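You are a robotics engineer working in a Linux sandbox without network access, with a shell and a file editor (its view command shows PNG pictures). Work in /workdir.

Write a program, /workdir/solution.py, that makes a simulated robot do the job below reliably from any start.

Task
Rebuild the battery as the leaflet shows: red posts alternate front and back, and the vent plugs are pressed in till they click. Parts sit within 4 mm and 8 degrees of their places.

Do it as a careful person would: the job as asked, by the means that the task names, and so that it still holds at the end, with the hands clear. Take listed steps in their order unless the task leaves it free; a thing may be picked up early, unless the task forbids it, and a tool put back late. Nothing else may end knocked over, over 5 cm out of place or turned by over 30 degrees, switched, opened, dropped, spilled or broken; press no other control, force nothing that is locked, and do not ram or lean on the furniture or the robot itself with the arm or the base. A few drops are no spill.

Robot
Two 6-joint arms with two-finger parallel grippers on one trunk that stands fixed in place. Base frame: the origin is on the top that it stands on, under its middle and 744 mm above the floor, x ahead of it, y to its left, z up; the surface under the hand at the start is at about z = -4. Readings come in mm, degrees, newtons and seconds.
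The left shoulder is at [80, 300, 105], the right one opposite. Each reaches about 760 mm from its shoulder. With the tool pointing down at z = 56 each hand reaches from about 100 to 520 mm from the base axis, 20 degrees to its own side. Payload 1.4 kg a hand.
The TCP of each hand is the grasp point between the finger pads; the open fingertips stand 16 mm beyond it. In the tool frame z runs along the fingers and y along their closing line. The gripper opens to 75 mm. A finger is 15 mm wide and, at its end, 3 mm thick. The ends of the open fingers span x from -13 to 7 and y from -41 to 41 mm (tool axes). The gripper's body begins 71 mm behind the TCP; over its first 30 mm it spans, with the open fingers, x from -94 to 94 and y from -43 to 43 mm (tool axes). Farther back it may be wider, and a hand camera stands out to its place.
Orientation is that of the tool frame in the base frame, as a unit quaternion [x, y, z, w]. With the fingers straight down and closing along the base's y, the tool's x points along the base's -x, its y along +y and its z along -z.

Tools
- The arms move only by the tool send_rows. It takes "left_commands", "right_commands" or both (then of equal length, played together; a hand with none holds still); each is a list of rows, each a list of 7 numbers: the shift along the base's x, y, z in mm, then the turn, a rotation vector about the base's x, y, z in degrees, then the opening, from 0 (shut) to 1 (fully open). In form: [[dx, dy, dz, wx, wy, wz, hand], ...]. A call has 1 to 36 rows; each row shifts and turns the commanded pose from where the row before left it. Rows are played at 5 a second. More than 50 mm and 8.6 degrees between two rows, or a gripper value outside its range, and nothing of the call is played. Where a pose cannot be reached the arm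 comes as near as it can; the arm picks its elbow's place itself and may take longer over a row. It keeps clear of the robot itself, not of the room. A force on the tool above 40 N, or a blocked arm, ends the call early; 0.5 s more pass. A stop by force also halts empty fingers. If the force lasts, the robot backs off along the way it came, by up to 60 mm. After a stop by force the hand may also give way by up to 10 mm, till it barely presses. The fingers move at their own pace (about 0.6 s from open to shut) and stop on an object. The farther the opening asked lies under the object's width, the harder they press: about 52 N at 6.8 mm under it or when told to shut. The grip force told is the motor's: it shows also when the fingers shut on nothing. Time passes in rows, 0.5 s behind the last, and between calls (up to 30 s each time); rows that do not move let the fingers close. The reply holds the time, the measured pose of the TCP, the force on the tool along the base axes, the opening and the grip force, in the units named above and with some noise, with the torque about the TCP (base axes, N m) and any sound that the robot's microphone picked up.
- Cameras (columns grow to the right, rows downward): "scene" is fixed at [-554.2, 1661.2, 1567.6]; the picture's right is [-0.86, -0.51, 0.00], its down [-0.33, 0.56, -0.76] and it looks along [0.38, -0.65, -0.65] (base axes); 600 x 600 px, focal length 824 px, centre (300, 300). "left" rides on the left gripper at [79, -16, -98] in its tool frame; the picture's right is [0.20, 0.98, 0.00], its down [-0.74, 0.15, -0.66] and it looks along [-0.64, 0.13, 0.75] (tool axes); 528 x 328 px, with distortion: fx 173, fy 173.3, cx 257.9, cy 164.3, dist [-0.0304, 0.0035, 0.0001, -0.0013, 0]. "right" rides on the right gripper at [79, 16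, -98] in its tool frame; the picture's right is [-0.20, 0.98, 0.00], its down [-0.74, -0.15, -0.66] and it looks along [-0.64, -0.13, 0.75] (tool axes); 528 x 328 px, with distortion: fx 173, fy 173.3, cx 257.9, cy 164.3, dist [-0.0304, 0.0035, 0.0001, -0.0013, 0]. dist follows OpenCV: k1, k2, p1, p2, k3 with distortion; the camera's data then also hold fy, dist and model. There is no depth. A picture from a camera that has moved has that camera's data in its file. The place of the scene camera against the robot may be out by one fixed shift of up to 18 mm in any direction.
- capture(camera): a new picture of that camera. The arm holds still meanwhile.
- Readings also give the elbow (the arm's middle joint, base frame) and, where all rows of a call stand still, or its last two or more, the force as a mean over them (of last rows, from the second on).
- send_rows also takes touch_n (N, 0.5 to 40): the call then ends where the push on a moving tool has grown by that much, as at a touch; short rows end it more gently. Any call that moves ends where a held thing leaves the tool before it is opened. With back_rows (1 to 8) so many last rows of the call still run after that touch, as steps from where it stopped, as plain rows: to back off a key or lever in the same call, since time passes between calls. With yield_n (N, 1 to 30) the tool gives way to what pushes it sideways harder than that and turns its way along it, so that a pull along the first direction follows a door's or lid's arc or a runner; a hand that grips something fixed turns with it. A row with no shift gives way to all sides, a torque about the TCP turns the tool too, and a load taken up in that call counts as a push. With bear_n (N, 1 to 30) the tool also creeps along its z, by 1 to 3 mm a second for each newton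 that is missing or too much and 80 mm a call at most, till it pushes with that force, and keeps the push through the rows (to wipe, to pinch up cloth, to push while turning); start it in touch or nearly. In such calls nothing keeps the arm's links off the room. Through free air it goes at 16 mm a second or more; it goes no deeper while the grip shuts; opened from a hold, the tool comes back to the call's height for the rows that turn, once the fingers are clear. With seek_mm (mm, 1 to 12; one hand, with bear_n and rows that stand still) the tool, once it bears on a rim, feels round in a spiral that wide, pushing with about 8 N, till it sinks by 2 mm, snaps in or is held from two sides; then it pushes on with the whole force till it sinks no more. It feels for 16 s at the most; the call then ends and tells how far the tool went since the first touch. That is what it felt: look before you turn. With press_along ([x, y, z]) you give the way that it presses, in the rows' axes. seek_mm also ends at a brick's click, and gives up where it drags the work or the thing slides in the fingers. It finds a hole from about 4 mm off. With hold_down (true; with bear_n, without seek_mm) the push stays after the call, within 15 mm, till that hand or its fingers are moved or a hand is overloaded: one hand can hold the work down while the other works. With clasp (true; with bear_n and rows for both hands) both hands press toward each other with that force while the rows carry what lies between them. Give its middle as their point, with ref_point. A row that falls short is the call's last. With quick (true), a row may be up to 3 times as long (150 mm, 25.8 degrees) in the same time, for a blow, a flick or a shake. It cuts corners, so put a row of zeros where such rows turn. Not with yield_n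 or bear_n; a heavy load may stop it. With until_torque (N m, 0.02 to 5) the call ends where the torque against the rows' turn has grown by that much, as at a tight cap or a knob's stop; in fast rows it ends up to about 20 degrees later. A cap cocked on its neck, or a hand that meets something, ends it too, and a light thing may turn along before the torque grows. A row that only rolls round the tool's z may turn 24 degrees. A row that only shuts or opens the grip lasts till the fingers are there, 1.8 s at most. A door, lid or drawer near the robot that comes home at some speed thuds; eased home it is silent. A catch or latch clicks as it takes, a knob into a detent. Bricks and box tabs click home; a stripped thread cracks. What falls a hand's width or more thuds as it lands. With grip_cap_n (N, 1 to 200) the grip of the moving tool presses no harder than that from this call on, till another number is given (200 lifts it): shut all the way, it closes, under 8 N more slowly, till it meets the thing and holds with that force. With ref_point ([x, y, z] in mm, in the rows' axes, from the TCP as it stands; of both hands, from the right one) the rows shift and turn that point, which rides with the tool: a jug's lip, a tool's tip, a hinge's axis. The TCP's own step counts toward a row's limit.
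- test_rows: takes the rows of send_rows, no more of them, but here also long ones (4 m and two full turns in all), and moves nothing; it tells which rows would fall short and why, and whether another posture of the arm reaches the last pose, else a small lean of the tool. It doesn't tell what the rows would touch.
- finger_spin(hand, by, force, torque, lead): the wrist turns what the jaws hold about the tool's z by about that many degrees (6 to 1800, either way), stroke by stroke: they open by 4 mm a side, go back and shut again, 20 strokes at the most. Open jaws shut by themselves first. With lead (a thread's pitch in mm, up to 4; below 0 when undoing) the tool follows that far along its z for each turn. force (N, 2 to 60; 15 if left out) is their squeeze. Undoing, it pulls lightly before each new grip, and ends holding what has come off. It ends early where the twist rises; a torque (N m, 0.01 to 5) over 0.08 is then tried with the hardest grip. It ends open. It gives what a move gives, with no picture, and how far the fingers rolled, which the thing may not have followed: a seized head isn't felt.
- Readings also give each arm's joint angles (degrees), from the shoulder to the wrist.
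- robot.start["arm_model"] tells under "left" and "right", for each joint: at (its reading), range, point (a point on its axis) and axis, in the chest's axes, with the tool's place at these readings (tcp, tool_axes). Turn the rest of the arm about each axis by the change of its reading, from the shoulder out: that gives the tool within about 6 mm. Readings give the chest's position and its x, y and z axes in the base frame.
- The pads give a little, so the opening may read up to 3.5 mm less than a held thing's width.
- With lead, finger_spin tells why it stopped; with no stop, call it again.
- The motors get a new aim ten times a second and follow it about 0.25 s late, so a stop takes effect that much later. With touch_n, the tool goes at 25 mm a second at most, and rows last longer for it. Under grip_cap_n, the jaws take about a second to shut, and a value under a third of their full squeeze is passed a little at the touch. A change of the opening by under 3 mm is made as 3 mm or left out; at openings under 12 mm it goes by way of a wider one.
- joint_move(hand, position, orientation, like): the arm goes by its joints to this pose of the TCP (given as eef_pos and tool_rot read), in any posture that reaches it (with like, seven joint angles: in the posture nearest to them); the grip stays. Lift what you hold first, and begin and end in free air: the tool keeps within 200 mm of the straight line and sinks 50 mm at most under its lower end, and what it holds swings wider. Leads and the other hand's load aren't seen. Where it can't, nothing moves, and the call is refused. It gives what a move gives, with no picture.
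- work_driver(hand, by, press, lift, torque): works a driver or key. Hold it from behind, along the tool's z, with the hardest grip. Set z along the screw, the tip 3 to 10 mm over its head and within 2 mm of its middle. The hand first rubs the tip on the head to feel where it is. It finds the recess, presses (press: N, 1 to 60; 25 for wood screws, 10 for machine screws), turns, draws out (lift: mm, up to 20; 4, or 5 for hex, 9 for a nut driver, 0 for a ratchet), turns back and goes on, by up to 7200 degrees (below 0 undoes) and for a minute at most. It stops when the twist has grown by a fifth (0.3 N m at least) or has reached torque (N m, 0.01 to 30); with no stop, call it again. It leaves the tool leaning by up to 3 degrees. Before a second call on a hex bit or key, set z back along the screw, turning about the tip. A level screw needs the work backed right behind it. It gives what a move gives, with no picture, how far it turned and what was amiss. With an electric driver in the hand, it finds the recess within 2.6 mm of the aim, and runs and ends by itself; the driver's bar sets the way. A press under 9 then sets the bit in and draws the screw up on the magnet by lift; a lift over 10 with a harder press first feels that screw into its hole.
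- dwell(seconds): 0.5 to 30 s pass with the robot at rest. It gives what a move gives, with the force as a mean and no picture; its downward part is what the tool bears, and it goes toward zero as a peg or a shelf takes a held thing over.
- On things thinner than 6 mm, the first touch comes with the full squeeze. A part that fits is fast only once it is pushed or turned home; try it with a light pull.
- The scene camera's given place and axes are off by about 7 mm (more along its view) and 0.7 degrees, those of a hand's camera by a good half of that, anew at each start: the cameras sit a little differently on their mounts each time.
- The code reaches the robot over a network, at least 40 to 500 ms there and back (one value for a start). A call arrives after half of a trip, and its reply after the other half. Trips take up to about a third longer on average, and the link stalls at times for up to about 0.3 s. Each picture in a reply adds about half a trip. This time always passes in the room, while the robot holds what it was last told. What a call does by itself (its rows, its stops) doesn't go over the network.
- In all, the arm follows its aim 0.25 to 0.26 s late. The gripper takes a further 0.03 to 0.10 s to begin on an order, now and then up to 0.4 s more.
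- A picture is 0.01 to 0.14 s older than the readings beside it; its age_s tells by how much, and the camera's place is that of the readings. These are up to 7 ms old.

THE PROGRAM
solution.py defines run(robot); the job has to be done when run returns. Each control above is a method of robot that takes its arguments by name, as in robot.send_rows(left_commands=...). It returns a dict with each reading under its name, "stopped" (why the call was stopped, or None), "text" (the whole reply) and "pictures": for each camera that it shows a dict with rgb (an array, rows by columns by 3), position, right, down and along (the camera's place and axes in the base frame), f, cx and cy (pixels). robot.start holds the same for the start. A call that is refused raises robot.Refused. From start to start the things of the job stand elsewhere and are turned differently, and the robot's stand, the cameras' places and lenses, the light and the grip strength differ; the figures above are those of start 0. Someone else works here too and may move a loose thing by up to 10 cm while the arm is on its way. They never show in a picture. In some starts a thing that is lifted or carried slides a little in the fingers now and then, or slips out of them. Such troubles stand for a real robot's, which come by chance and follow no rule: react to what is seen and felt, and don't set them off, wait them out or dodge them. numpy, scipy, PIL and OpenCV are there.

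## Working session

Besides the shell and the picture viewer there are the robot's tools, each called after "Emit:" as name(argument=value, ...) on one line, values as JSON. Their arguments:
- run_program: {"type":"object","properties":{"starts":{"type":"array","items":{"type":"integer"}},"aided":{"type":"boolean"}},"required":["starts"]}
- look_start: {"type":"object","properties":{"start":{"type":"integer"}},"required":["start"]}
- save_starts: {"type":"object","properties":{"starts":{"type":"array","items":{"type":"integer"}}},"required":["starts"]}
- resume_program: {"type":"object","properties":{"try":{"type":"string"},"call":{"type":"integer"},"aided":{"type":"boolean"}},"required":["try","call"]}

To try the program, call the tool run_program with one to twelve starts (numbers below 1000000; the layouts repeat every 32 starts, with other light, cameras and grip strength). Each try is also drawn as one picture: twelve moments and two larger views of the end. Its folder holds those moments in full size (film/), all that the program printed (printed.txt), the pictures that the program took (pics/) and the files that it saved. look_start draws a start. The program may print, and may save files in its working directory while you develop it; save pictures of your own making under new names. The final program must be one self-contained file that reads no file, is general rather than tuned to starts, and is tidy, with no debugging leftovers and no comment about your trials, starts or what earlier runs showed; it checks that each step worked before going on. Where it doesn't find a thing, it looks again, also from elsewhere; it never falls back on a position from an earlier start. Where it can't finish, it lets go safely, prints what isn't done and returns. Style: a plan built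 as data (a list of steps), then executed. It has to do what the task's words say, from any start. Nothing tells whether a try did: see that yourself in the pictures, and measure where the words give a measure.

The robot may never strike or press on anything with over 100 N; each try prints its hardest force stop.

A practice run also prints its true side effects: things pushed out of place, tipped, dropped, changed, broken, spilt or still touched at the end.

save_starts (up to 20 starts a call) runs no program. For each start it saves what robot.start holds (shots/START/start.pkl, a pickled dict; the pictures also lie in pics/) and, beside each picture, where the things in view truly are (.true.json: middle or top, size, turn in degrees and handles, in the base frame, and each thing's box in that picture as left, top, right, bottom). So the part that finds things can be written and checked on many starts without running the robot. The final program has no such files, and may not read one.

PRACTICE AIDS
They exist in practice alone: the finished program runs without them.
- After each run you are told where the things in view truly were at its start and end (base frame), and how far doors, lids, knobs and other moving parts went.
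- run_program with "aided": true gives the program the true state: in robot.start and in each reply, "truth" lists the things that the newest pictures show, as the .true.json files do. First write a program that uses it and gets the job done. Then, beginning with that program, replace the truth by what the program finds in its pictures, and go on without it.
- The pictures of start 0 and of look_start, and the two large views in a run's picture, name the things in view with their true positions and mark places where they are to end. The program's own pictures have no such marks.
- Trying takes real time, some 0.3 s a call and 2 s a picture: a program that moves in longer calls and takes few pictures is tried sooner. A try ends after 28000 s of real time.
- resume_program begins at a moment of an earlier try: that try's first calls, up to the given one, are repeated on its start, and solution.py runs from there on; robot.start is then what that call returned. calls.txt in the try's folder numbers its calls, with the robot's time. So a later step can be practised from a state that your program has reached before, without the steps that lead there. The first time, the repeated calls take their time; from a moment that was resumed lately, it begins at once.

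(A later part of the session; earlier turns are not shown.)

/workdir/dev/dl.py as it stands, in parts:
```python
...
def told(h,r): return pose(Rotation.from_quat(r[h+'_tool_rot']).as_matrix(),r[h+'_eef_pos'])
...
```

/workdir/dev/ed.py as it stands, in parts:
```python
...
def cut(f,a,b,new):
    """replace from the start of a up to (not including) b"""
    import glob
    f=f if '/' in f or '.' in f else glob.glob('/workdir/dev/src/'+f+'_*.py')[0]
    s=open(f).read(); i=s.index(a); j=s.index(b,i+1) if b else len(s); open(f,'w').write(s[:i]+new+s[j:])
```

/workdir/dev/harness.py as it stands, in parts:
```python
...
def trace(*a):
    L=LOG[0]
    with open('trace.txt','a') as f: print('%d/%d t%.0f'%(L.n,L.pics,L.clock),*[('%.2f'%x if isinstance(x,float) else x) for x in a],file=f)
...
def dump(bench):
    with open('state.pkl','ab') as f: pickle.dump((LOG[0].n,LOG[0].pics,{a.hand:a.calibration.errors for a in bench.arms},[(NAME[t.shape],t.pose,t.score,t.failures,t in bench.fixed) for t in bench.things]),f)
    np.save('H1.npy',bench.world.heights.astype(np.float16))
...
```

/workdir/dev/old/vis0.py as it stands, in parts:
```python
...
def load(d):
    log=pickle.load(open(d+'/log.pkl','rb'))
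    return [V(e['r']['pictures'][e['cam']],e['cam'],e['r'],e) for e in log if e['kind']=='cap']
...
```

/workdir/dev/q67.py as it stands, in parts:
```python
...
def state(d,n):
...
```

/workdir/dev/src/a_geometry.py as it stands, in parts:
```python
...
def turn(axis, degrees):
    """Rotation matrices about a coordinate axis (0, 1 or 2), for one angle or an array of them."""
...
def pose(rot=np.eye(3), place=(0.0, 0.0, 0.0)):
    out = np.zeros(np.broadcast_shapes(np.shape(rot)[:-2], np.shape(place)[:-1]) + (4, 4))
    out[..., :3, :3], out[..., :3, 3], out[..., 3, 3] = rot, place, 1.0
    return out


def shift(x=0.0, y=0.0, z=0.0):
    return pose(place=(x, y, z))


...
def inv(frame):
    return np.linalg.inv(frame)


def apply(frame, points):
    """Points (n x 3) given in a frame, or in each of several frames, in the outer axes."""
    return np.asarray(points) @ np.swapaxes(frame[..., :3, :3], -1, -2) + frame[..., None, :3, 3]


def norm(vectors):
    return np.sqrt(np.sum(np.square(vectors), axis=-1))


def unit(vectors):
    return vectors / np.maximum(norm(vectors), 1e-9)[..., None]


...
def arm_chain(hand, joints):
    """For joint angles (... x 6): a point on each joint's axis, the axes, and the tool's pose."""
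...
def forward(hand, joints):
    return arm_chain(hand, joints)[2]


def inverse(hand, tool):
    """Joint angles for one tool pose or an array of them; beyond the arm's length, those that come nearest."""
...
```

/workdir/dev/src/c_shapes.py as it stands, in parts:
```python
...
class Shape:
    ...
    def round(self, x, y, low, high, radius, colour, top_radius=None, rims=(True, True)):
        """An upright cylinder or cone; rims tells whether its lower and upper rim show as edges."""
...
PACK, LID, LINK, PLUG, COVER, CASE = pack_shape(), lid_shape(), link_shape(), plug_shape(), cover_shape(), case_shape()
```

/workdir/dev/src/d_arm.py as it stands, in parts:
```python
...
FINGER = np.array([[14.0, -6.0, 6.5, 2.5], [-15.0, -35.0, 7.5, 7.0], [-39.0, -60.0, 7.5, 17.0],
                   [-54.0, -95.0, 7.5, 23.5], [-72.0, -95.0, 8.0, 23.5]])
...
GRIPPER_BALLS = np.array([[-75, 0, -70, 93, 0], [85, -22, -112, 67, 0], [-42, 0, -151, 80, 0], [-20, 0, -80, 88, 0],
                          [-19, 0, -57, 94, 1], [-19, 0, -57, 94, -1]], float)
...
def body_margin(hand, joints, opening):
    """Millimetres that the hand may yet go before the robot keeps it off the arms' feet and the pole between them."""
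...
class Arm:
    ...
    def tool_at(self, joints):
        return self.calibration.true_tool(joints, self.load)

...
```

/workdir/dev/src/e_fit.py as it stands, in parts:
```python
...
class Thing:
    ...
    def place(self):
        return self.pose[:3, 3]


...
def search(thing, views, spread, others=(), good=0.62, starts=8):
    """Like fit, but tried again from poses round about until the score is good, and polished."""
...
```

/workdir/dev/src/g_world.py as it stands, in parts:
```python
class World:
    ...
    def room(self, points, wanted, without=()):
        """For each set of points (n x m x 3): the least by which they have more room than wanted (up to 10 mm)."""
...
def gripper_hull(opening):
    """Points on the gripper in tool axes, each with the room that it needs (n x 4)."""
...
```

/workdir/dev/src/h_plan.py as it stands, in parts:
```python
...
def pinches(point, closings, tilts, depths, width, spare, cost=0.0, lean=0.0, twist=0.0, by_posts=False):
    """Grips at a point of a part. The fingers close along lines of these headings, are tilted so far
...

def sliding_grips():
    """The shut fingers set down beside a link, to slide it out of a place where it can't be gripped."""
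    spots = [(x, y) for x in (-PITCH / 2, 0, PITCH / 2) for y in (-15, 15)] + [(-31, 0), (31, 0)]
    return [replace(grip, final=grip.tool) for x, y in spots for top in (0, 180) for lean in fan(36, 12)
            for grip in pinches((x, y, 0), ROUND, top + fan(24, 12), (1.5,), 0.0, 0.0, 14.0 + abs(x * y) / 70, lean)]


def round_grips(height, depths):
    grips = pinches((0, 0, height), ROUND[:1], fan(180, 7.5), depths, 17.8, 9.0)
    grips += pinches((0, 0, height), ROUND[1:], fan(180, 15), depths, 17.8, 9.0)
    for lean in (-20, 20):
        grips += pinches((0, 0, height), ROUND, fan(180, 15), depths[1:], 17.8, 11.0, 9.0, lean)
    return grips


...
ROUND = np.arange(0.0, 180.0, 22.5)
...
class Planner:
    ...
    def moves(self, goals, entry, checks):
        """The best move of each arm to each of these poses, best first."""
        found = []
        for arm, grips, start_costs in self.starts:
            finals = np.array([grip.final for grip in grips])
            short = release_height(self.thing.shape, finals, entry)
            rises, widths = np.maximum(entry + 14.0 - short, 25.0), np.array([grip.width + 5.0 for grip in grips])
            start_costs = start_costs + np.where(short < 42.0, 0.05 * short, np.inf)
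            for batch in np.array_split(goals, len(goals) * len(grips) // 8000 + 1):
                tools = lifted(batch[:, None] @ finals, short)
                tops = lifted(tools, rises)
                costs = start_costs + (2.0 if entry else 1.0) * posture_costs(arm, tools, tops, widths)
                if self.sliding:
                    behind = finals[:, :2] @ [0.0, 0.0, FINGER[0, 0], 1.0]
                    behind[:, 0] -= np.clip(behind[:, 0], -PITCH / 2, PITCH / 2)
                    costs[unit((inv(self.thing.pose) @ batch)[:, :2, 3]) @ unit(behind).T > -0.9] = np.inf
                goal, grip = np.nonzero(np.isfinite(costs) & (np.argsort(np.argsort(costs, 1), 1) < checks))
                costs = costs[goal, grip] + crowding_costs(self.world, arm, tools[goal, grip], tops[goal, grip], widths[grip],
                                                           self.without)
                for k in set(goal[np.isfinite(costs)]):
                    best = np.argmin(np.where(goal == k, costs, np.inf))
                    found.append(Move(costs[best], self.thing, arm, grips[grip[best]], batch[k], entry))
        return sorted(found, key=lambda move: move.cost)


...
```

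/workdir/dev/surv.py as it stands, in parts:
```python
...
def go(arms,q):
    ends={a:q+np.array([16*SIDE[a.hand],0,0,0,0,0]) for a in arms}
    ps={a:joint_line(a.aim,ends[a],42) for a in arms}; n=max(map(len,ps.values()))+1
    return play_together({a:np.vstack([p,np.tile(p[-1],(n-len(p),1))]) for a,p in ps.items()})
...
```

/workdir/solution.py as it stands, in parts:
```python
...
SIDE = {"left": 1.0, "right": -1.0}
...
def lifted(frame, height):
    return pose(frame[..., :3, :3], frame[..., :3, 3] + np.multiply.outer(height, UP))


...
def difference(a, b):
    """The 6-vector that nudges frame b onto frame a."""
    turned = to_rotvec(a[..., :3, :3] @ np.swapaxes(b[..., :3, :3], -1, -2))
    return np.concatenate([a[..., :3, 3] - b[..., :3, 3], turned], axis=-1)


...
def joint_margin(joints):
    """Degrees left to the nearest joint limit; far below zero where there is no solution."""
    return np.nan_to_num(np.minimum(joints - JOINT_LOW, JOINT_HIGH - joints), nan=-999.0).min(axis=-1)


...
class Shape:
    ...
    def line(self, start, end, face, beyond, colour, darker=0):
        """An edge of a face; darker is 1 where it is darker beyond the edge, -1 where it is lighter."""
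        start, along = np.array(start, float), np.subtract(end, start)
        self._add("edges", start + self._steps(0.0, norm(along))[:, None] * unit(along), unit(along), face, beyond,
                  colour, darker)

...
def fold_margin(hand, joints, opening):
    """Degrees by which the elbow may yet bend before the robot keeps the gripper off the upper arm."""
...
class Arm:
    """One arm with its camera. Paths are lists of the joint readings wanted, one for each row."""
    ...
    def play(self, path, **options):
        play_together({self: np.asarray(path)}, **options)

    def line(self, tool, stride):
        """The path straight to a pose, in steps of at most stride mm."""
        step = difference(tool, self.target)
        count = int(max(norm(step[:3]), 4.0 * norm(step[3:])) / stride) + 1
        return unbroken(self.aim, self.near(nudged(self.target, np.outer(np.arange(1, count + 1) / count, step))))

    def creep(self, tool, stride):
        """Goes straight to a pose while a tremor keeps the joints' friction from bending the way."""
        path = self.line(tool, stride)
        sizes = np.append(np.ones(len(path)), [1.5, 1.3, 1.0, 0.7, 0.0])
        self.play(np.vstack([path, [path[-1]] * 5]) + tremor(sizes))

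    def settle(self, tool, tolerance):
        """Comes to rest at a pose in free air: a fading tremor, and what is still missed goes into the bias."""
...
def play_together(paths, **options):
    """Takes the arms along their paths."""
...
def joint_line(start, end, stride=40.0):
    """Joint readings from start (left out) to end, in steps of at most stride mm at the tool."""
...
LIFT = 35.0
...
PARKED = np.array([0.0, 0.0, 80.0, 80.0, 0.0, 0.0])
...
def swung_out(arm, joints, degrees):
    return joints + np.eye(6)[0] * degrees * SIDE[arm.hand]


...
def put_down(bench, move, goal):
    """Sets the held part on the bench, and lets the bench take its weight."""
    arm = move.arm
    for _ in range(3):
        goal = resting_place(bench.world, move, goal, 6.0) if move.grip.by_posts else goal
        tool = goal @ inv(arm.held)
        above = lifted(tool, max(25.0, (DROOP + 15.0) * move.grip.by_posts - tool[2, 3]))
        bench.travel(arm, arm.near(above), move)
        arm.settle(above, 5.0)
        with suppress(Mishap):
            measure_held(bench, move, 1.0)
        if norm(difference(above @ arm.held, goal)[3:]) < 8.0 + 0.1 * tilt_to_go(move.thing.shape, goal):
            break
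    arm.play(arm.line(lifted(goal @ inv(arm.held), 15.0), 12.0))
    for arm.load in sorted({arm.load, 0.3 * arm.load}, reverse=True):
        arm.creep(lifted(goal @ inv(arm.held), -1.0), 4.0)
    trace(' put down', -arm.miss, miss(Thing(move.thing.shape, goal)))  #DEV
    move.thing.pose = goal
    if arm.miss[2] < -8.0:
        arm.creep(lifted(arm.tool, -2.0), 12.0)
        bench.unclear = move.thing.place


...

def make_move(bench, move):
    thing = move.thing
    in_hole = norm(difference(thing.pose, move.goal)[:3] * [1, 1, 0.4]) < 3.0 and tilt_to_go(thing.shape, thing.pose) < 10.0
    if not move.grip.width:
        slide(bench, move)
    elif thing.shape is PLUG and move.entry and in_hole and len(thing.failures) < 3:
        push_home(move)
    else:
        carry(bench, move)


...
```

```bash
cd /workdir/dev; python3 - <<'E'
from ed import *
cut('h','def sliding_grips','def round_grips','''def sliding_grips():
    """The shut fingers set down beside a link, to push it out of a place where it can't be gripped.
    They may swing forward as they go."""
    return [replace(grip, final=pose(turn(0, -side * swing * np.cos(np.radians(top))), spot) @ shift(*-spot) @ grip.tool)
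            for side in (-1, 1) for spot in np.array([(x, 15.0 * side, 0.0) for x in fan(5, 5)])
            for top in (0, 180) for lean in fan(36, 12) for swing in (0, 10, 20, 30)
            for grip in pinches(spot, ROUND, top + fan(24, 12), (1.5,), 0.0, 0.0, 14.0 + 0.3 * abs(spot[0]), lean)]


''')
cut('h','                    behind = finals[:, :2]','                goal, grip = np.nonzero','''                    behind = np.sign(finals[:, 1] @ [0.0, 0.0, FINGER[0, 0], 1.0])
                    costs[np.outer(unit((inv(self.thing.pose) @ batch)[:, :3, 3])[:, 1], behind) > -0.9] = np.inf
''')
E
cat ed.py; time python3 q67.py | awk '/^\[/{n=0} n++<28'
```

```text
def sub(f,a,b,n=1):
    import glob
    f=f if '/' in f or '.' in f else glob.glob('/workdir/dev/src/'+f+'_*.py')[0]
    s=open(f).read(); assert a in s,(f,a); open(f,'w').write(s.replace(a,b,n))
def cut(f,a,b,new):
    """replace from the start of a up to (not including) b"""
    import glob
    f=f if '/' in f or '.' in f else glob.glob('/workdir/dev/src/'+f+'_*.py')[0]
    s=open(f).read(); i=s.index(a); j=s.index(b,i+1) if b else len(s); open(f,'w').write(s[:i]+new+s[j:])
[ 124.52 -249.63    5.3 ] [-0.25  0.97  0.  ]
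direct []
left 16.2 [ 109.92 -254.01    3.93] z [-0.06 -0.4  -0.91] x [-0.99  0.14  0.  ]
left 16.2 [ 109.92 -254.01    3.93] z [-0.06 -0.4  -0.91] x [-0.99  0.14  0.  ]
left 16.2 [ 109.92 -254.01    3.93] z [-0.06 -0.4  -0.91] x [-0.99  0.14  0.  ]
left 16.2 [ 109.92 -254.01    3.93] z [-0.06 -0.4  -0.91] x [-0.99  0.14  0.  ]
left 17.2 [ 109.88 -254.28    4.08] z [-0.08 -0.58 -0.81] x [-0.99  0.14  0.  ]
left 17.2 [ 109.88 -254.28    4.08] z [-0.08 -0.58 -0.81] x [-0.99  0.14  0.  ]
left 17.2 [ 109.88 -254.28    4.08] z [-0.08 -0.58 -0.81] x [-0.99  0.14  0.  ]
left 17.2 [ 109.88 -254.28    4.08] z [-0.08 -0.58 -0.81] x [-0.99  0.14  0.  ]
right 23.4 [ 138.3  -241.77    4.11] z [ 0.35 -0.5  -0.79] x [-0.92 -0.36 -0.17]
right 23.4 [ 138.3  -241.77    4.11] z [ 0.35 -0.5  -0.79] x [-0.92 -0.36 -0.17]
right 23.4 [ 138.3  -241.77    4.11] z [ 0.35 -0.5  -0.79] x [-0.92 -0.36 -0.17]
right 23.4 [ 138.3  -241.77    4.11] z [ 0.35 -0.5  -0.79] x [-0.92 -0.36 -0.17]
right 28.2 [ 139.56 -246.61    4.11] z [ 0.35 -0.5  -0.79] x [-0.92 -0.36 -0.17]
right 28.2 [ 139.56 -246.61    4.11] z [ 0.35 -0.5  -0.79] x [-0.92 -0.36 -0.17]
right 28.2 [ 139.56 -246.61    4.11] z [ 0.35 -0.5  -0.79] x [-0.92 -0.36 -0.17]
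right 28.2 [ 139.56 -246.61    4.11] z [ 0.35 -0.5  -0.79] x [-0.92 -0.36 -0.17]
move 27.0 [ 153.5  -241.86    5.3 ] [ 109.92 -254.01    3.93] [-0.06 -0.4  -0.91] [-0.99  0.14  0.  ] onward 21.4
move 27.0 [ 150.5  -234.63    5.3 ] [ 109.92 -254.01    3.93] [-0.06 -0.4  -0.91] [-0.99  0.14  0.  ] onward 19.2
move 27.0 [ 157.43 -230.63    5.3 ] [ 109.92 -254.01    3.93] [-0.06 -0.4  -0.91] [-0.99  0.14  0.  ] onward 16.4
move 28.8 [ 154.52 -249.63    5.3 ] [ 108.66 -249.17    3.93] [-0.06 -0.4  -0.91] [-0.99  0.14  0.  ] onward 19.3
move 33.0 [ 161.23 -239.79    5.3 ] [ 108.66 -249.17    3.93] [-0.06 -0.4  -0.91] [-0.99  0.14  0.  ] onward 20.0
move 36.6 [ 173.02 -221.63    5.3 ] [ 109.92 -254.01    3.93] [-0.06 -0.4  -0.91] [-0.99  0.14  0.  ] onward 7.9
move 37.9 [ 178.61 -235.13    5.3 ] [ 109.92 -254.01    3.93] [-0.06 -0.4  -0.91] [-0.99  0.14  0.  ] onward 7.5
move 38.9 [ 162.52 -249.63    5.3 ] [ 108.66 -249.17    3.93] [-0.06 -0.4  -0.91] [-0.99  0.14  0.  ] onward 17.2
move 49.6 [ 164.36 -226.63    5.3 ] [ 108.66 -249.17    3.93] [-0.06 -0.4  -0.91] [-0.99  0.14  0.  ] onward 12.3
move 60.7 [ 157.43 -230.63    5.3 ] [ 108.66 -249.48    4.11] [-0.06 -0.61 -0.79] [-0.98 -0.13  0.17] onward 16.4
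[ 125.48 -249.87    4.85] [ 0.25 -0.97 -0.  ]
direct []
left 16.2 [ 110.88 -254.24    3.48] z [-0.06 -0.4  -0.91] x [-0.99  0.14  0.  ]
left 16.2 [ 110.88 -254.24    3.48] z [-0.06 -0.4  -0.91] x [-0.99  0.14  0.  ]
left 16.2 [ 110.88 -254.24    3.48] z [-0.06 -0.4  -0.91] x [-0.99  0.14  0.  ]
left 16.2 [ 110.88 -254.24    3.48] z [-0.06 -0.4  -0.91] x [-0.99  0.14  0.  ]
left 17.5 [ 110.84 -254.51    3.63] z [-0.08 -0.58 -0.81] x [-0.99  0.14  0.  ]
left 17.5 [ 110.84 -254.51    3.63] z [-0.08 -0.58 -0.81] x [-0.99  0.14  0.  ]
left 17.5 [ 110.84 -254.51    3.63] z [-0.08 -0.58 -0.81] x [-0.99  0.14  0.  ]
left 17.5 [ 110.84 -254.51    3.63] z [-0.08 -0.58 -0.81] x [-0.99  0.14  0.  ]
right 23.2 [ 138.96 -242.11    3.63] z [ 0.15 -0.57 -0.81] x [-0.97 -0.25  0.  ]
right 23.2 [ 138.96 -242.11    3.63] z [ 0.15 -0.57 -0.81] x [-0.97 -0.25  0.  ]
right 23.2 [ 138.96 -242.11    3.63] z [ 0.15 -0.57 -0.81] x [-0.97 -0.25  0.  ]
right 23.2 [ 138.96 -242.11    3.63] z [ 0.15 -0.57 -0.81] x [-0.97 -0.25  0.  ]
right 24.8 [ 139.37 -246.32    3.51] z [-0.42 -0.15 -0.89] x [-0.05 -0.98  0.19]
right 24.8 [ 139.37 -246.32    3.51] z [-0.42 -0.15 -0.89] x [-0.05 -0.98  0.19]
right 24.8 [ 139.37 -246.32    3.51] z [-0.42 -0.15 -0.89] x [-0.05 -0.98  0.19]
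right 24.8 [ 139.37 -246.32    3.51] z [-0.42 -0.15 -0.89] x [-0.05 -0.98  0.19]
move 36.0 [ 162.19 -240.03    4.85] [ 110.88 -254.24    3.48] [-0.06 -0.4  -0.91] [-0.99  0.14  0.  ] onward 14.1
move 36.0 [ 154.46 -242.1     4.85] [ 110.88 -254.24    3.48] [-0.06 -0.4  -0.91] [-0.99  0.14  0.  ] onward 15.2
move 36.0 [ 151.46 -234.87    4.85] [ 110.88 -254.24    3.48] [-0.06 -0.4  -0.91] [-0.99  0.14  0.  ] onward 14.9
move 36.0 [ 158.39 -230.87    4.85] [ 110.88 -254.24    3.48] [-0.06 -0.4  -0.91] [-0.99  0.14  0.  ] onward 14.6
move 36.1 [ 155.48 -249.87    4.85] [ 110.88 -254.24    3.48] [-0.06 -0.4  -0.91] [-0.99  0.14  0.  ] onward 15.4
move 36.1 [ 163.48 -249.87    4.85] [ 110.88 -254.24    3.48] [-0.06 -0.4  -0.91] [-0.99  0.14  0.  ] onward 14.2
move 37.0 [ 165.32 -226.87    4.85] [ 110.88 -254.24    3.48] [-0.06 -0.4  -0.91] [-0.99  0.14  0.  ] onward 7.8
move 45.6 [ 179.57 -235.37    4.85] [ 110.88 -254.24    3.48] [-0.06 -0.4  -0.91] [-0.99  0.14  0.  ] onward 5.5
move 45.6 [ 173.98 -221.87    4.85] [ 110.88 -254.24    3.48] [-0.06 -0.4  -0.91] [-0.99  0.14  0.  ] onward 5.6
move 55.9 [ 169.91 -237.96    4.85] [ 110.88 -254.24    3.48] [-0.06 -0.4  -0.91] [-0.99  0.14  0.  ] onward 6.3
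real	0m10.998s
user	0m10.518s
sys	0m0.248s
```

```bash
cd /workdir/dev; python3 - <<'E'
from ed import *
cut('k','    arm = move.arm\n    arm.settle(lifted(move.thing.pose @ move.grip.tool, 20.0), 1.5)','def make_move','''    arm, start = move.arm, move.thing.pose @ move.grip.tool
    arm.settle(lifted(start, 20.0), 1.0)
    for tool in (start, move.goal @ move.grip.final):
        arm.creep(tool, 5.0)
        trace(' slide', -arm.miss)  #DEV
    move.thing.pose = move.goal
    bench.unclear = move.thing.place
    arm.play(arm.line(lifted(arm.tool, LIFT), 12.0))


''')
E
cat src/*.py harness.py x8.py > ../solution.py
```

```text
(no output)
```

Emit:
resume_program(try="030_start39", call=433, aided=true)

```text
start 39: the program ran to its end; ended at 1053 s after 148 calls; force stops 0; side effects: none; picture: runs/035_start39/film.png
truly, at the start (base frame, mm): lead plate pack middle [73.0, -136.0, 49.0], turned -99.0 degrees; lead plate pack middle [478.0, -48.0, 15.0], turned 178.0 degrees; lead plate pack middle [404.0, -135.0, 49.0], turned 97.0 degrees; lead plate pack middle [314.0, 63.0, 57.0], turned -41.0 degrees; lead plate pack middle [407.0, 19.0, 57.0], turned 92.0 degrees; lead plate pack middle [383.0, -320.0, 49.0], turned -171.0 degrees; battery lid middle [457.0, -576.0, 18.0], turned 0.0 degrees; lead link middle [126.0, -251.0, -1.0], turned 105.0 degrees; lead link middle [405.0, -229.0, -1.0], turned 158.0 degrees; lead link middle [277.0, -481.0, 5.0], turned 92.0 degrees; lead link middle [141.0, -402.0, -1.0], turned 99.0 degrees; lead link middle [510.0, -494.0, -1.0], turned -155.0 degrees; plus terminal cover middle [379.0, -654.0, 11.0], turned -162.0 degrees; vent plug middle [292.0, -361.0, 7.0], turned -48.0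 degrees; vent plug middle [310.0, -468.0, 12.0], turned 91.0 degrees; vent plug middle [310.0, -508.0, 12.0], turned 91.0 degrees
truly, at the end (base frame, mm): lead plate pack middle [276.0, -177.0, 55.0], turned -89.0 degrees; lead plate pack middle [279.0, -320.0, 55.0], turned 91.0 degrees; lead plate pack middle [277.0, -204.0, 55.0], turned 91.0 degrees; lead plate pack middle [276.0, -234.0, 55.0], turned -88.0 degrees; lead plate pack middle [276.0, -263.0, 55.0], turned 91.0 degrees; lead plate pack middle [277.0, -291.0, 55.0], turned -89.0 degrees; battery lid middle [277.0, -249.0, 92.0], turned 91.0 degrees; lead link middle [303.0, -306.0, 99.0], turned -89.0 degrees; lead link middle [302.0, -190.0, 99.0], turned 91.0 degrees; lead link middle [302.0, -248.0, 99.0], turned 92.0 degrees; lead link middle [251.0, -220.0, 99.0], turned 91.0 degrees; lead link middle [252.0, -278.0, 99.0], turned 90.0 degrees; plus terminal cover middle [379.0, -654.0, 11.0], turned -162.0 degrees; vent plug middle [310.0, -468.0, 12.0], turned 91.0 degrees; vent plug middle [310.0, -508.0, 12.0], turned 91.0 degrees; vent plug middle [311.0, -548.0, 12.0], turned 91.0 degrees
link of cells 5 and 6: the arm fell short
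link of cells 5 and 6: the arm fell short
link of cells 5 and 6: the arm fell short
```

```bash
cd /workdir/dev; cut -c1-200 ../runs/035_start39/trace.txt | grep -v recheck
```

```text
0/0 t0 == link of cells 5 and 6 left [ 124.5 -249.6    5.3] w0 tilt 24>24 26.98 relay part 0>0
4/0 t758 TEXT left hand out of reach, approached as far as the arm can: row 30 (row 30: the arm would meet the other arm; short by 28.0 mm and 1.0 degrees)
4/0 t758 MISHAP the arm fell short
37/14 t808   found link [ 123.7 -249.4    4.7] 2.42 0.68 T[ 0.9  0.3 -2.8] t0/2
37/14 t808 == link of cells 5 and 6 left [ 123.7 -249.4    4.7] w0 tilt 23>29 59.33 relay part 0>0
41/15 t832  look 0.79 [ 2.6 -0.9  0.4 -0.1 -0.8 -0.7] T[-1.7  1.1 -3.2] t0/0
42/15 t833 TEXT left hand out of reach, approached as far as the arm can: row 2 (row 2: the arm would meet the robot's body; short by 4.0 mm and 1.0 degrees)
42/15 t833 MISHAP the arm fell short
74/29 t882   found link [ 124.1 -249.2    4.9] 2.37 0.67 T[ 0.5 -0.0 -3.0] t0/2
74/29 t882 == link of cells 5 and 6 left [ 124.1 -249.2    4.9] w0 tilt 37>35 63.38 relay part 0>0
77/30 t903  look 0.80 [-0.2 -0.5  0.2 -0.2  0.1 -0.2] T[ 0.8  0.5 -3.1] t0/0
78/30 t904 TEXT left hand out of reach, approached as far as the arm can: row 2 (row 2: the arm would meet the robot's body; short by 12.0 mm and 2.0 degrees)
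78/30 t904 MISHAP the arm fell short
111/44 t954   found link [ 122.8 -249.4    7.6] 23.77 0.69 T[ 1.8  0.2 -5.6] t0/23
111/44 t954 == link of cells 5 and 6 left [ 122.8 -249.4    7.6] w16 tilt 34>19 33.54 relay part 23>0
115/45 t978  look 0.66 [  3.4  -1.5  -0.8   4.7 -15.8   0.7] T[-1.6  1.7 -4.8] t0/7
115/45 t978 == link of cells 5 and 6 left [ 126.2 -250.9    6.8] w16 tilt 33>29 56.30 relay part 0>0
117/46 t980  look 0.78 [-2.0 -0.6 -0.4 -0.5  0.8 -0.7] T[ 0.5  2.3 -4.4] t0/0
118/46 t982    settle [-0.4  0.5 -1.9  0.1 -0.1 -0.0] [-0.1 -0.2  0.7 -0.5  0.1 -0.0]
119/46 t985  at grasp [ 0.3  0.6  3.1 -0.2  0.1  0.0]
120/46 t987  at grasp [-0.7 -1.0  2.9 -0.5 -0.1 -0.1]
121/46 t988  at grasp [-0.2 -0.7  2.8 -0.5  0.0  0.2]
122/46 t990  width 14.60 [ 0.3 -2.4  5.6 -0.7 -0.1  0.2] 50.60
125/46 t999    settle [-0.4 -2.1  2.4 -0.6  0.0 -0.3] [-0.1 -0.1 -0.3  0.0 -0.2 -0.2]
126/47 t999  held 0.77 [-2.5  0.4  0.2 -2.3 -1.3  3.0] T[ 1.0  3.8 -3.9] t3/3 14.60
128/47 t1003  put down [-0.6  0.7  1.6  0.1  0.0  0.0] T[ 0.2  3.8 -3.5] t1/0
130/47 t1005 == link of cells 5 and 6 right [130.0 -60.0   5.5] w45 tilt 10>10 7.64 SEAT part 0>0
133/48 t1021  look 0.77 [ 0.3  3.2 -0.7  0.3  0.5  0.3] T[-0.0  0.6 -2.8] t0/0
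134/48 t1023    settle [-0.2  1.4  1.1  0.2  0.2 -0.0] [-0.1  0.1 -0.4  0.2  0.3  0.0]
135/48 t1026    settle [ 0.2  0.4 -0.3 -0.1 -0.2  0.0] [ 0.1  0.1 -0.1 -0.1 -0.2 -0.0]
136/48 t1028  at grasp [-0.2 -0.2  0.4 -0.2  0.3  0.2]
137/48 t1030  width 43.80 [-0.2  0.0  0.4 -0.2  0.3  0.2] 51.40
140/48 t1039    settle [ 0.1  0.7  0.6 -0.2 -0.2 -0.0] [ 0.3 -0.1 -0.0 -0.0 -0.2 -0.3]
141/49 t1039  held 0.63 [-0.5  1.1 -0.1  0.3  0.9  0.7] T[ 0.1  0.0 -2.9] t0/1 43.80
141/49 t1039  base 0.82 [ 0.7  0.7 -0.5  0.1  0.3 -0.0]
142/49 t1042    settle [ 1.1  0.9  1.1 -0.2 -0.4 -0.1] [ 0.3 -0.1 -0.1 -0.1 -0.2 -0.4]
143/49 t1044    settle [ 0.6  0.4  0.1 -0.1 -0.2 -0.2] [ 0.2 -0.0 -0.0 -0.1 -0.2 -0.4]
144/49 t1047  lowered -1.00 [ 0.4  0.1  1.0  0.0 -0.2  0.1]
147/50 t1049  base 0.84 [ 0.7  0.1 -0.5  0.1  0.3 -0.2]
147/50 t1049  after 0.75 [ 0.6  0.2  0.1  0.1 -1.7  0.2] T[ 1.4  0.6 -3.5] t0/0 False
147/50 t1049 DONE link of cells 5 and 6
```

```bash
cd /workdir/dev; cat > q68.py <<'E'
from q67 import *
arms,th,fixed,W=state('/workdir/runs/030_start39',433); arm=arms[0]
t=min([t for t in th if t.shape is LINK],key=lambda t:norm(t.place[:2]-[125,-250]))
f=open('/workdir/runs/035_start39/log.pkl','rb'); L=[]
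while True:
    try: L.append(pickle.load(f))
    except Exception: break
for n in (3,4,41,42,77,78,117,118,119,120,121,122,123):
    while 'left_eef_pos' not in L[n][2]: n-=1
    r=L[n][2]; j=inverse('left',told('left',r))[None]; jr_=inverse('right',told('right',r)); T=arm.tool_at(j); op=r['left_grip_width']; hull=gripper_hull(op); pts=apply(T,hull[:,:3])
    P,_,_=arm_chain('right',jr_); F=forward('left',j)[0]
    balls=apply(F,GRIPPER_BALLS[:,:3])+((op/2-12)*GRIPPER_BALLS[:,4])[:,None]*F[:3,1]-P[1]; al=unit(P[2]-P[1]); gaps=norm(balls-al*np.maximum(balls@al,0)[:,None])-GRIPPER_BALLS[:,3]
    b=norm(pts[0,:,:2]-[80,-300])-hull[:,3]-52
    print(n,T[0,:3,3],'z',T[0,:3,2],'x',T[0,:3,0],'op',op,'world %.1f beside %.1f'%(W.room(pts,hull[:,3],[t])[0],b.min()),pts[0,b.argmin()].round(),'body %.1f'%body_margin('left',j,op)[0],'other',gaps.round(), 'told-true',(F-T[0])[:3,3].round())
print(jr_,P[1],P[2]); print(L[4][2]['text'][:600])
E
python3 q68.py; sed -n '/^def arm_base/,/^def forward/p' src/a_geometry.py; grep -n "^JOINT\|^HIGH" src/*.py
```

```text
3 [123.72 583.56 235.13] z [ 0.11  0.34 -0.93] x [-0.27 -0.89 -0.36] op 75.0 world 10.0 beside 685.3 [106. 464. 307.] body 251.9 other [851. 711. 807. 802. 807. 798.] told-true [11. -7. -6.]
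4 [ 106.73 -229.66   77.21] z [-0.04 -0.39 -0.92] x [-0.99  0.13 -0.02] op 0.0 world 10.0 beside 5.2 [ 105. -231.  160.] body 14.7 other [79. 64. 99. 57. 33. 53.] told-true [ 5.  9. -0.]
40 [ 111.13 -248.     59.7 ] z [-0.04 -0.41 -0.91] x [-0.99  0.11 -0.01] op 0.0 world 7.7 beside -7.2 [ 110. -247.  143.] body 17.3 other [72. 47. 91. 46. 22. 40.] told-true [5. 8. 0.]
42 [ 108.79 -249.62   45.36] z [-0.05 -0.41 -0.91] x [-0.99  0.14 -0.01] op 0.0 world 7.9 beside -9.5 [ 108. -249.  129.] body 14.5 other [68. 48. 88. 43. 19. 38.] told-true [5. 8. 0.]
76 [ 110.03 -241.23   57.54] z [-0.04 -0.61 -0.79] x [-0.98 -0.14  0.16] op 0.0 world 9.4 beside 0.1 [ 104. -253.   49.] body 15.2 other [ 96.  55. 129.  68.  42.  56.] told-true [ 6.  6. -2.]
78 [ 110.05 -242.48   43.48] z [-0.04 -0.61 -0.79] x [-0.98 -0.14  0.16] op 0.0 world 5.8 beside -1.0 [ 104. -254.   35.] body 12.1 other [ 96.  53. 127.  66.  41.  56.] told-true [ 6.  6. -2.]
116 [ 133.45 -254.8    58.91] z [-0.23 -0.5  -0.83] x [-0.14  0.86 -0.48] op 25.0 world 10.0 beside -17.6 [ 130. -292.  173.] body 15.0 other [ 19. 145.  82.  47.  30.  30.] told-true [ 3. 11.  0.]
118 [ 136.63 -258.93   39.3 ] z [-0.23 -0.5  -0.84] x [-0.13  0.87 -0.48] op 25.0 world 10.0 beside -15.7 [ 132. -296.  154.] body 12.8 other [ 19. 142.  80.  46.  30.  29.] told-true [ 3. 10.  1.]
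119 [ 131.29 -257.84   21.12] z [-0.23 -0.5  -0.83] x [-0.13  0.86 -0.49] op 24.9 world 6.3 beside -20.9 [ 127. -295.  136.] body -3.5 other [ 14. 143.  77.  43.  29.  28.] told-true [ 3. 10.  0.]
120 [ 130.37 -259.43   20.92] z [-0.23 -0.51 -0.83] x [-0.12  0.86 -0.49] op 25.0 world 5.6 beside -22.3 [ 125. -296.  136.] body -4.7 other [ 13. 141.  76.  42.  27.  27.] told-true [ 3. 10.  0.]
121 [ 130.87 -259.11   20.83] z [-0.23 -0.51 -0.83] x [-0.13  0.86 -0.49] op 24.9 world 5.2 beside -21.4 [ 126. -296.  136.] body -4.3 other [ 14. 141.  76.  42.  28.  27.] told-true [ 3. 10.  0.]
122 [ 131.35 -260.87   23.64] z [-0.22 -0.51 -0.83] x [-0.13  0.86 -0.49] op 14.6 world 10.0 beside -21.3 [ 127. -297.  138.] body -2.6 other [ 14. 140.  76.  41.  23.  30.] told-true [ 3. 10.  0.]
123 [ 130.36 -258.11   51.71] z [-0.23 -0.5  -0.84] x [-0.13  0.87 -0.48] op 14.6 world 10.0 beside -21.7 [ 126. -295.  166.] body 16.8 other [ 14. 141.  77.  43.  22.  29.] told-true [ 3. 10.  0.]
[-74.7   -0.56  80.48  80.19  -0.57   0.32] [  65.28 -319.29  105.  ] [  64.6  -316.81  368.99]
clock: 758.2
left_eef_pos: [111.9, -220.7, 77.1]
left_tool_rot: [0.044, 0.98, -0.19, -0.024]
left_wrist_force: [-1.0, 4.3, -0.7]
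left_wrist_torque: [0.07, -0.02, 0.01]
left_grip_width: 0.0
left_grip_force: 34.5
left_joint angles: [77.1, 42.3, 0.0, 61.8, 55.5, 81.6, 73.4]
left_elbow: [104.0, 107.1, 299.9]
left hand out of reach, approached as far as the arm can: row 30 (row 30: the arm would meet the other arm; short by 28.0 mm and 1.0 degrees)
right_eef_pos: [134.4, -577.8, 229.0]
right_tool_rot: [0.596, 0.785, -0.107, 0.131]
right_wrist_force: [-0.1, 2.7, -2.4]
right_wrist_torque: [-0.02, 0.0
def arm_base(hand):
    return np.array([60.0, 300.0 * SIDE[hand], 105.0])


def arm_chain(hand, joints):
    """For joint angles (... x 6): a point on each joint's axis, the axes, and the tool's pose."""
    q = np.moveaxis(np.asarray(joints, float), -1, 0)
    swing = turn(2, q[0])
    shoulder = arm_base(hand) + 20.0 * swing[..., 0]
    elbow = shoulder + UPPER_ARM * (swing @ turn(1, q[1]))[..., 2]
    knuckle = elbow + swing @ turn(1, q[1] + q[2] - 90.0) @ FOREARM
    pitched = swing @ turn(1, q[1] + q[2] + q[3] - 180.0)
    wrist = knuckle - WRIST_DROP * pitched[..., 2]
    leaned = pitched @ turn(0, q[4])
    tool = leaned @ turn(2, q[5]) @ TOOL_DOWN
    points = [shoulder - 20.0 * swing[..., 0], shoulder, elbow, knuckle, wrist, wrist]
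    axes = [swing[..., 2], swing[..., 1], swing[..., 1], swing[..., 1], pitched[..., 0], leaned[..., 2]]
    return np.stack(points, -2), np.stack(axes, -2), pose(tool, wrist + tool @ WRIST_TO_TCP)


def forward(hand, joints):
src/a_geometry.py:29:JOINT_LOW = np.array([-140.0, -86.0, 30.0, -86.0, -86.0, -116.5])
src/a_geometry.py:30:JOINT_HIGH = np.array([140.0, 116.0, 173.0, 87.0, 86.0, 116.5])
src/a_geometry.py:31:JOINT_STOPS = np.array([[-147.0, -87.9, 24.0, -87.9, -87.9, -117.9], [147.0, 117.9, 174.9, 87.9, 87.9, 117.9]])
src/a_geometry.py:32:HIGH = np.array([0.0, -5.0, 85.0, 80.0, 0.0, 0.0])
```

```bash
cd /workdir/dev; cat > x9.py <<'E'
LIMIT=5000
def run(robot):
    arms=[Arm(robot,h) for h in SIDE]; arms[1].partner,arms[0].partner=arms; out=[]
    play_together({a:joint_line(a.aim,swung_out(a,PARKED,16.)) for a in arms})
    link=pose(turn(2,105.),(126,-251,3.))
    for a in arms:
      a.opening=25.
      play_together({b:joint_line(b.aim,swung_out(b,PARKED,75. if b is not a else -40.)) for b in arms})
      for side in (-1,1):
        for lean in (-16,0,16):
          for c in (52,71,90,109,128):
            for tilt in fan(60,10):
              for g in pinches((side*14.5,0,0),[c],[tilt],(0,),16.,8.,9.,lean):
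                T=link@g.tool; Ts=pose(np.eye(3),np.outer(np.arange(40,-21,-2.),[1,0,0]))@T; q=inverse(a.hand,Ts)
                if joint_margin(q[20])<0 or fold_margin(a.hand,q[20:21],25.)[0]<-2 or (apply(T,gripper_hull(25.)[:,:3])[:,2]-gripper_hull(25.)[:,3]).min()<-6 or T[0,2]>0.25: continue
                path=np.vstack([np.linspace(a.aim,q[0],5)[1:],q]); cm=forward(a.hand,path)
                st=difference(cm,np.concatenate([[a.command],cm[:-1]]))
                try: r=robot.test_rows(**{a.hand+'_commands':np.column_stack([st,np.ones(len(st))/3]).tolist()})
                except robot.Refused as e: r={'text':'REFUSED '+str(e)}
                out.append((a.hand,(side,lean,c,tilt),path,r['text']))
    pickle.dump(out,open('tests.pkl','wb'))
E
cat src/*.py harness.py x9.py > ../solution.py
```

```text
(no output)
```

Emit:
run_program(starts=[7], aided=true)

```text
start 7: the program ran to its end; ended at 55 s after 136 calls; force stops 0; side effects: none; picture: runs/036_start7/film.png
truly, at the start (base frame, mm): lead plate pack middle [73.0, -136.0, 52.0], turned -99.0 degrees; lead plate pack middle [478.0, -48.0, 18.0], turned 178.0 degrees; lead plate pack middle [404.0, -135.0, 52.0], turned 97.0 degrees; lead plate pack middle [314.0, 63.0, 60.0], turned -41.0 degrees; lead plate pack middle [407.0, 19.0, 60.0], turned 92.0 degrees; lead plate pack middle [383.0, -320.0, 52.0], turned -171.0 degrees; battery lid middle [457.0, -576.0, 21.0], turned 0.0 degrees; lead link middle [126.0, -251.0, 3.0], turned 105.0 degrees; lead link middle [405.0, -229.0, 3.0], turned 158.0 degrees; lead link middle [277.0, -481.0, 9.0], turned 92.0 degrees; lead link middle [141.0, -402.0, 3.0], turned 99.0 degrees; lead link middle [510.0, -494.0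, 3.0], turned -155.0 degrees; plus terminal cover middle [379.0, -654.0, 14.0], turned -162.0 degrees; vent plug middle [292.0, -361.0, 10.0], turned -48.0 degrees; vent plug middle [310.0, -468.0, 16.0], turned 91.0 degrees; vent plug middle [310.0, -508.0, 16.0], turned 91.0 degrees
truly, at the end (base frame, mm): lead plate pack middle [73.0, -136.0, 52.0], turned -99.0 degrees; lead plate pack middle [478.0, -48.0, 18.0], turned 178.0 degrees; lead plate pack middle [404.0, -135.0, 52.0], turned 97.0 degrees; lead plate pack middle [314.0, 63.0, 60.0], turned -41.0 degrees; lead plate pack middle [407.0, 19.0, 60.0], turned 92.0 degrees; lead plate pack middle [383.0, -320.0, 52.0], turned -171.0 degrees; battery lid middle [457.0, -576.0, 21.0], turned 0.0 degrees; lead link middle [126.0, -251.0, 3.0], turned 105.0 degrees; lead link middle [405.0, -229.0, 3.0], turned 158.0 degrees; lead link middle [277.0, -481.0, 9.0], turned 92.0 degrees; lead link middle [141.0, -402.0, 3.0], turned 99.0 degrees; lead link middle [510.0, -494.0, 3.0], turned -155.0 degrees; vent plug middle [310.0, -468.0, 16.0], turned 91.0 degrees; vent plug middle [310.0, -508.0, 16.0], turned 91.0 degrees; vent plug middle [311.0, -548.0, 16.0], turned 91.0 degrees; vent plug middle [312.0, -588.0, 16.0], turned 91.0 degrees
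```

```bash
cd /workdir/dev; cat > q69.py <<'E'
from q67 import *
arms,th,fixed,W=state('/workdir/runs/030_start39',433); t=min([t for t in th if t.shape is LINK],key=lambda t:norm(t.place[:2]-[125,-250]))
D=pickle.load(open('/workdir/runs/036_start7/tests.pkl','rb')); print(len(D),D[0][3][:500]); out=[]
for h,info,path,txt in D:
    m=re.search(r'rows? (\d+)',txt); k=int(m.group(1)) if m else 36
    why=re.search(r'would meet ([a-z\' ]+)',txt); q=path[4:]; T=forward(h,q[20:21]); hull=gripper_hull(25.); pts=apply(T,hull[:,:3])
    out.append((40-2*(k-5),h,info,why.group(1)[:12] if why else '', 'body@lim %.0f @0 %.0f'%(body_margin(h,q[[min(max(k-5,0),30)]],25.)[0],body_margin(h,q[20:21],25.)[0]),'world %.1f'%W.room(pts,hull[:,3],[t])[0],'beside %.0f'%((norm(pts[0,:,:2]-[60,-300])-hull[:,3]-52).min()),'jm %.0f'%joint_margin(q[20]),T[0,:3,2],T[0,:3,0]))
for o in sorted([o for o in out if float(o[5][6:])>-9],key=lambda o:o[0])[:40]: print(*o[:2],np.array(o[2]).astype(int),*o[3:])
E
python3 q69.py
```

```text
133 left hand would fall short: row 33, 34, 35 (row 33: the arm would meet the other arm; short by 4.0 mm and 0.0 degrees; no clear posture reaches the last pose from here; it does with the tool turned by [-8.0, 12.0, -4.0] degrees about the base axes)
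-8 right [  1 -16 128   0] the robot's  body@lim -5 @0 3 world -7.8 beside 13 jm 21 [-0.17 -0.22 -0.96] [-0.8  0.6  0. ]
-6 right [  1 -16 109   0] the robot's  body@lim -11 @0 -5 world -7.8 beside 11 jm 20 [-0.23 -0.15 -0.96] [-0.56  0.83 -0.  ]
-4 left [ -1   0  52 -40] the other ar body@lim -17 @0 -13 world -8.0 beside -24 jm 40 [-0.25 -0.59 -0.77] [ 0.3   0.71 -0.64]
-4 right [ -1   0 109  30] the robot's  body@lim -1 @0 3 world -4.8 beside -19 jm 24 [-0.28  0.41 -0.87] [-0.48  0.72  0.5 ]
-4 right [ 1 16 71  0] the robot's  body@lim -15 @0 -13 world -7.8 beside -1 jm 25 [-0.27  0.02 -0.96] [-0.07 -1.    0.  ]
-2 right [ 1 16 90  0] the robot's  body@lim -17 @0 -16 world -7.8 beside 14 jm 23 [-0.27 -0.07 -0.96] [ 0.26 -0.97  0.  ]
0 right [-1 16 90  0] the robot's  body@lim -12 @0 -12 world -7.8 beside 2 jm 21 [-0.27 -0.07 -0.96] [ 0.26 -0.97  0.  ]
2 right [ -1 -16 128   0] the robot's  body@lim 12 @0 10 world -7.8 beside 3 jm 22 [-0.17 -0.22 -0.96] [-0.8  0.6  0. ]
2 right [-1 16 52  0] the robot's  body@lim 0 @0 -2 world -7.8 beside -6 jm 24 [-0.25  0.11 -0.96] [-0.39 -0.92  0.  ]
2 right [-1 16 71  0] the robot's  body@lim -6 @0 -8 world -7.8 beside 3 jm 22 [-0.27  0.02 -0.96] [-0.07 -1.    0.  ]
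2 right [  1 -16  90   0] the robot's  body@lim -10 @0 -12 world -7.8 beside 1 jm 18 [-0.27 -0.07 -0.96] [-0.26  0.97  0.  ]
4 left [  1   0  52 -40] the robot's  body@lim -16 @0 -20 world -8.0 beside -4 jm 52 [-0.25 -0.59 -0.77] [ 0.3   0.71 -0.64]
4 right [ -1 -16 109   0] the robot's  body@lim 6 @0 2 world -7.8 beside 2 jm 20 [-0.23 -0.15 -0.96] [-0.56  0.83  0.  ]
8 left [  1   0  52 -30] the robot's  body@lim -16 @0 -23 world -4.3 beside -23 jm 35 [-0.2  -0.46 -0.87] [ 0.34  0.8  -0.5 ]
8 left [  1   0  71 -40] the robot's  body@lim -25 @0 -28 world -8.0 beside -14 jm 58 [-0.04 -0.64 -0.77] [ 0.05  0.76 -0.64]
8 left [  1   0  71 -30] the robot's  body@lim -25 @0 -26 world -4.3 beside -29 jm 40 [-0.03 -0.5  -0.87] [ 0.06  0.86 -0.5 ]
8 right [  1   0 109  30] the robot's  body@lim 3 @0 -5 world -3.3 beside -8 jm 20 [-0.28  0.41 -0.87] [-0.48  0.72  0.5 ]
10 right [ -1   0 109  20] the robot's  body@lim 8 @0 -2 world -4.2 beside -12 jm 21 [-0.19  0.28 -0.94] [-0.53  0.78  0.34]
12 right [ 1  0 90  0] the robot's  body@lim -25 @0 -28 world -0.8 beside -7 jm 20 [ 0.  0. -1.] [ 0.26 -0.97  0.  ]
12 right [  1   0 128  10] the robot's  body@lim 12 @0 0 world -8.0 beside -8 jm 20 [-0.14  0.1  -0.98] [-0.79  0.59  0.17]
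12 right [  1  16 109   0] the robot's  body@lim -7 @0 -18 world -7.8 beside 13 jm 22 [-0.23 -0.15 -0.96] [ 0.56 -0.83 -0.  ]
14 left [ -1   0  71 -40] the other ar body@lim -11 @0 -25 world -8.0 beside -25 jm 47 [-0.04 -0.64 -0.77] [ 0.05  0.76 -0.64]
20 left [ -1   0  90 -30] the other ar body@lim -11 @0 -31 world -4.3 beside -26 jm 26 [ 0.13 -0.48 -0.87] [-0.22  0.84 -0.5 ]
20 left [  1   0  90 -40] the robot's  body@lim -21 @0 -31 world -8.0 beside -14 jm 55 [ 0.17 -0.62 -0.77] [-0.2   0.74 -0.64]
20 left [  1   0  90 -30] the robot's  body@lim -18 @0 -29 world -4.3 beside -23 jm 40 [ 0.13 -0.48 -0.87] [-0.22  0.84 -0.5 ]
20 left [  1   0  90 -20] the other ar body@lim -16 @0 -28 world -0.2 beside -25 jm 13 [ 0.09 -0.33 -0.94] [-0.24  0.91 -0.34]
22 left [ -1   0  90 -40] the robot's  body@lim -11 @0 -33 world -8.0 beside -25 jm 48 [ 0.17 -0.62 -0.77] [-0.2   0.74 -0.64]
22 left [  1   0 109 -20] the robot's  body@lim -10 @0 -31 world -0.2 beside -15 jm 9 [ 0.19 -0.28 -0.94] [-0.53  0.78 -0.34]
28 right [  1  16 128   0] the robot's  body@lim 10 @0 -17 world -7.8 beside 12 jm 20 [-0.17 -0.22 -0.96] [ 0.8 -0.6  0. ]
30 left [ -1   0  71 -30] the other ar body@lim 4 @0 -26 world -4.3 beside -34 jm 25 [-0.03 -0.5  -0.87] [ 0.06  0.86 -0.5 ]
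34 right [  1   0 109  10] the robot's  body@lim -7 @0 -33 world -4.3 beside -6 jm 21 [ 0.1  -0.14 -0.98] [ 0.55 -0.82  0.17]
36 left [ -1   0  52 -30] the other ar body@lim 19 @0 -17 world -4.3 beside -39 jm 18 [-0.2  -0.46 -0.87] [ 0.34  0.8  -0.5 ]
36 left [  1   0  71 -20] the other ar body@lim 2 @0 -26 world -0.2 beside -39 jm 13 [-0.02 -0.34 -0.94] [ 0.07  0.94 -0.34]
42 left [  1   0  52 -20] the other ar body@lim 12 @0 -23 world -0.2 beside -41 jm 8 [-0.13 -0.31 -0.94] [ 0.37  0.86 -0.34]
```

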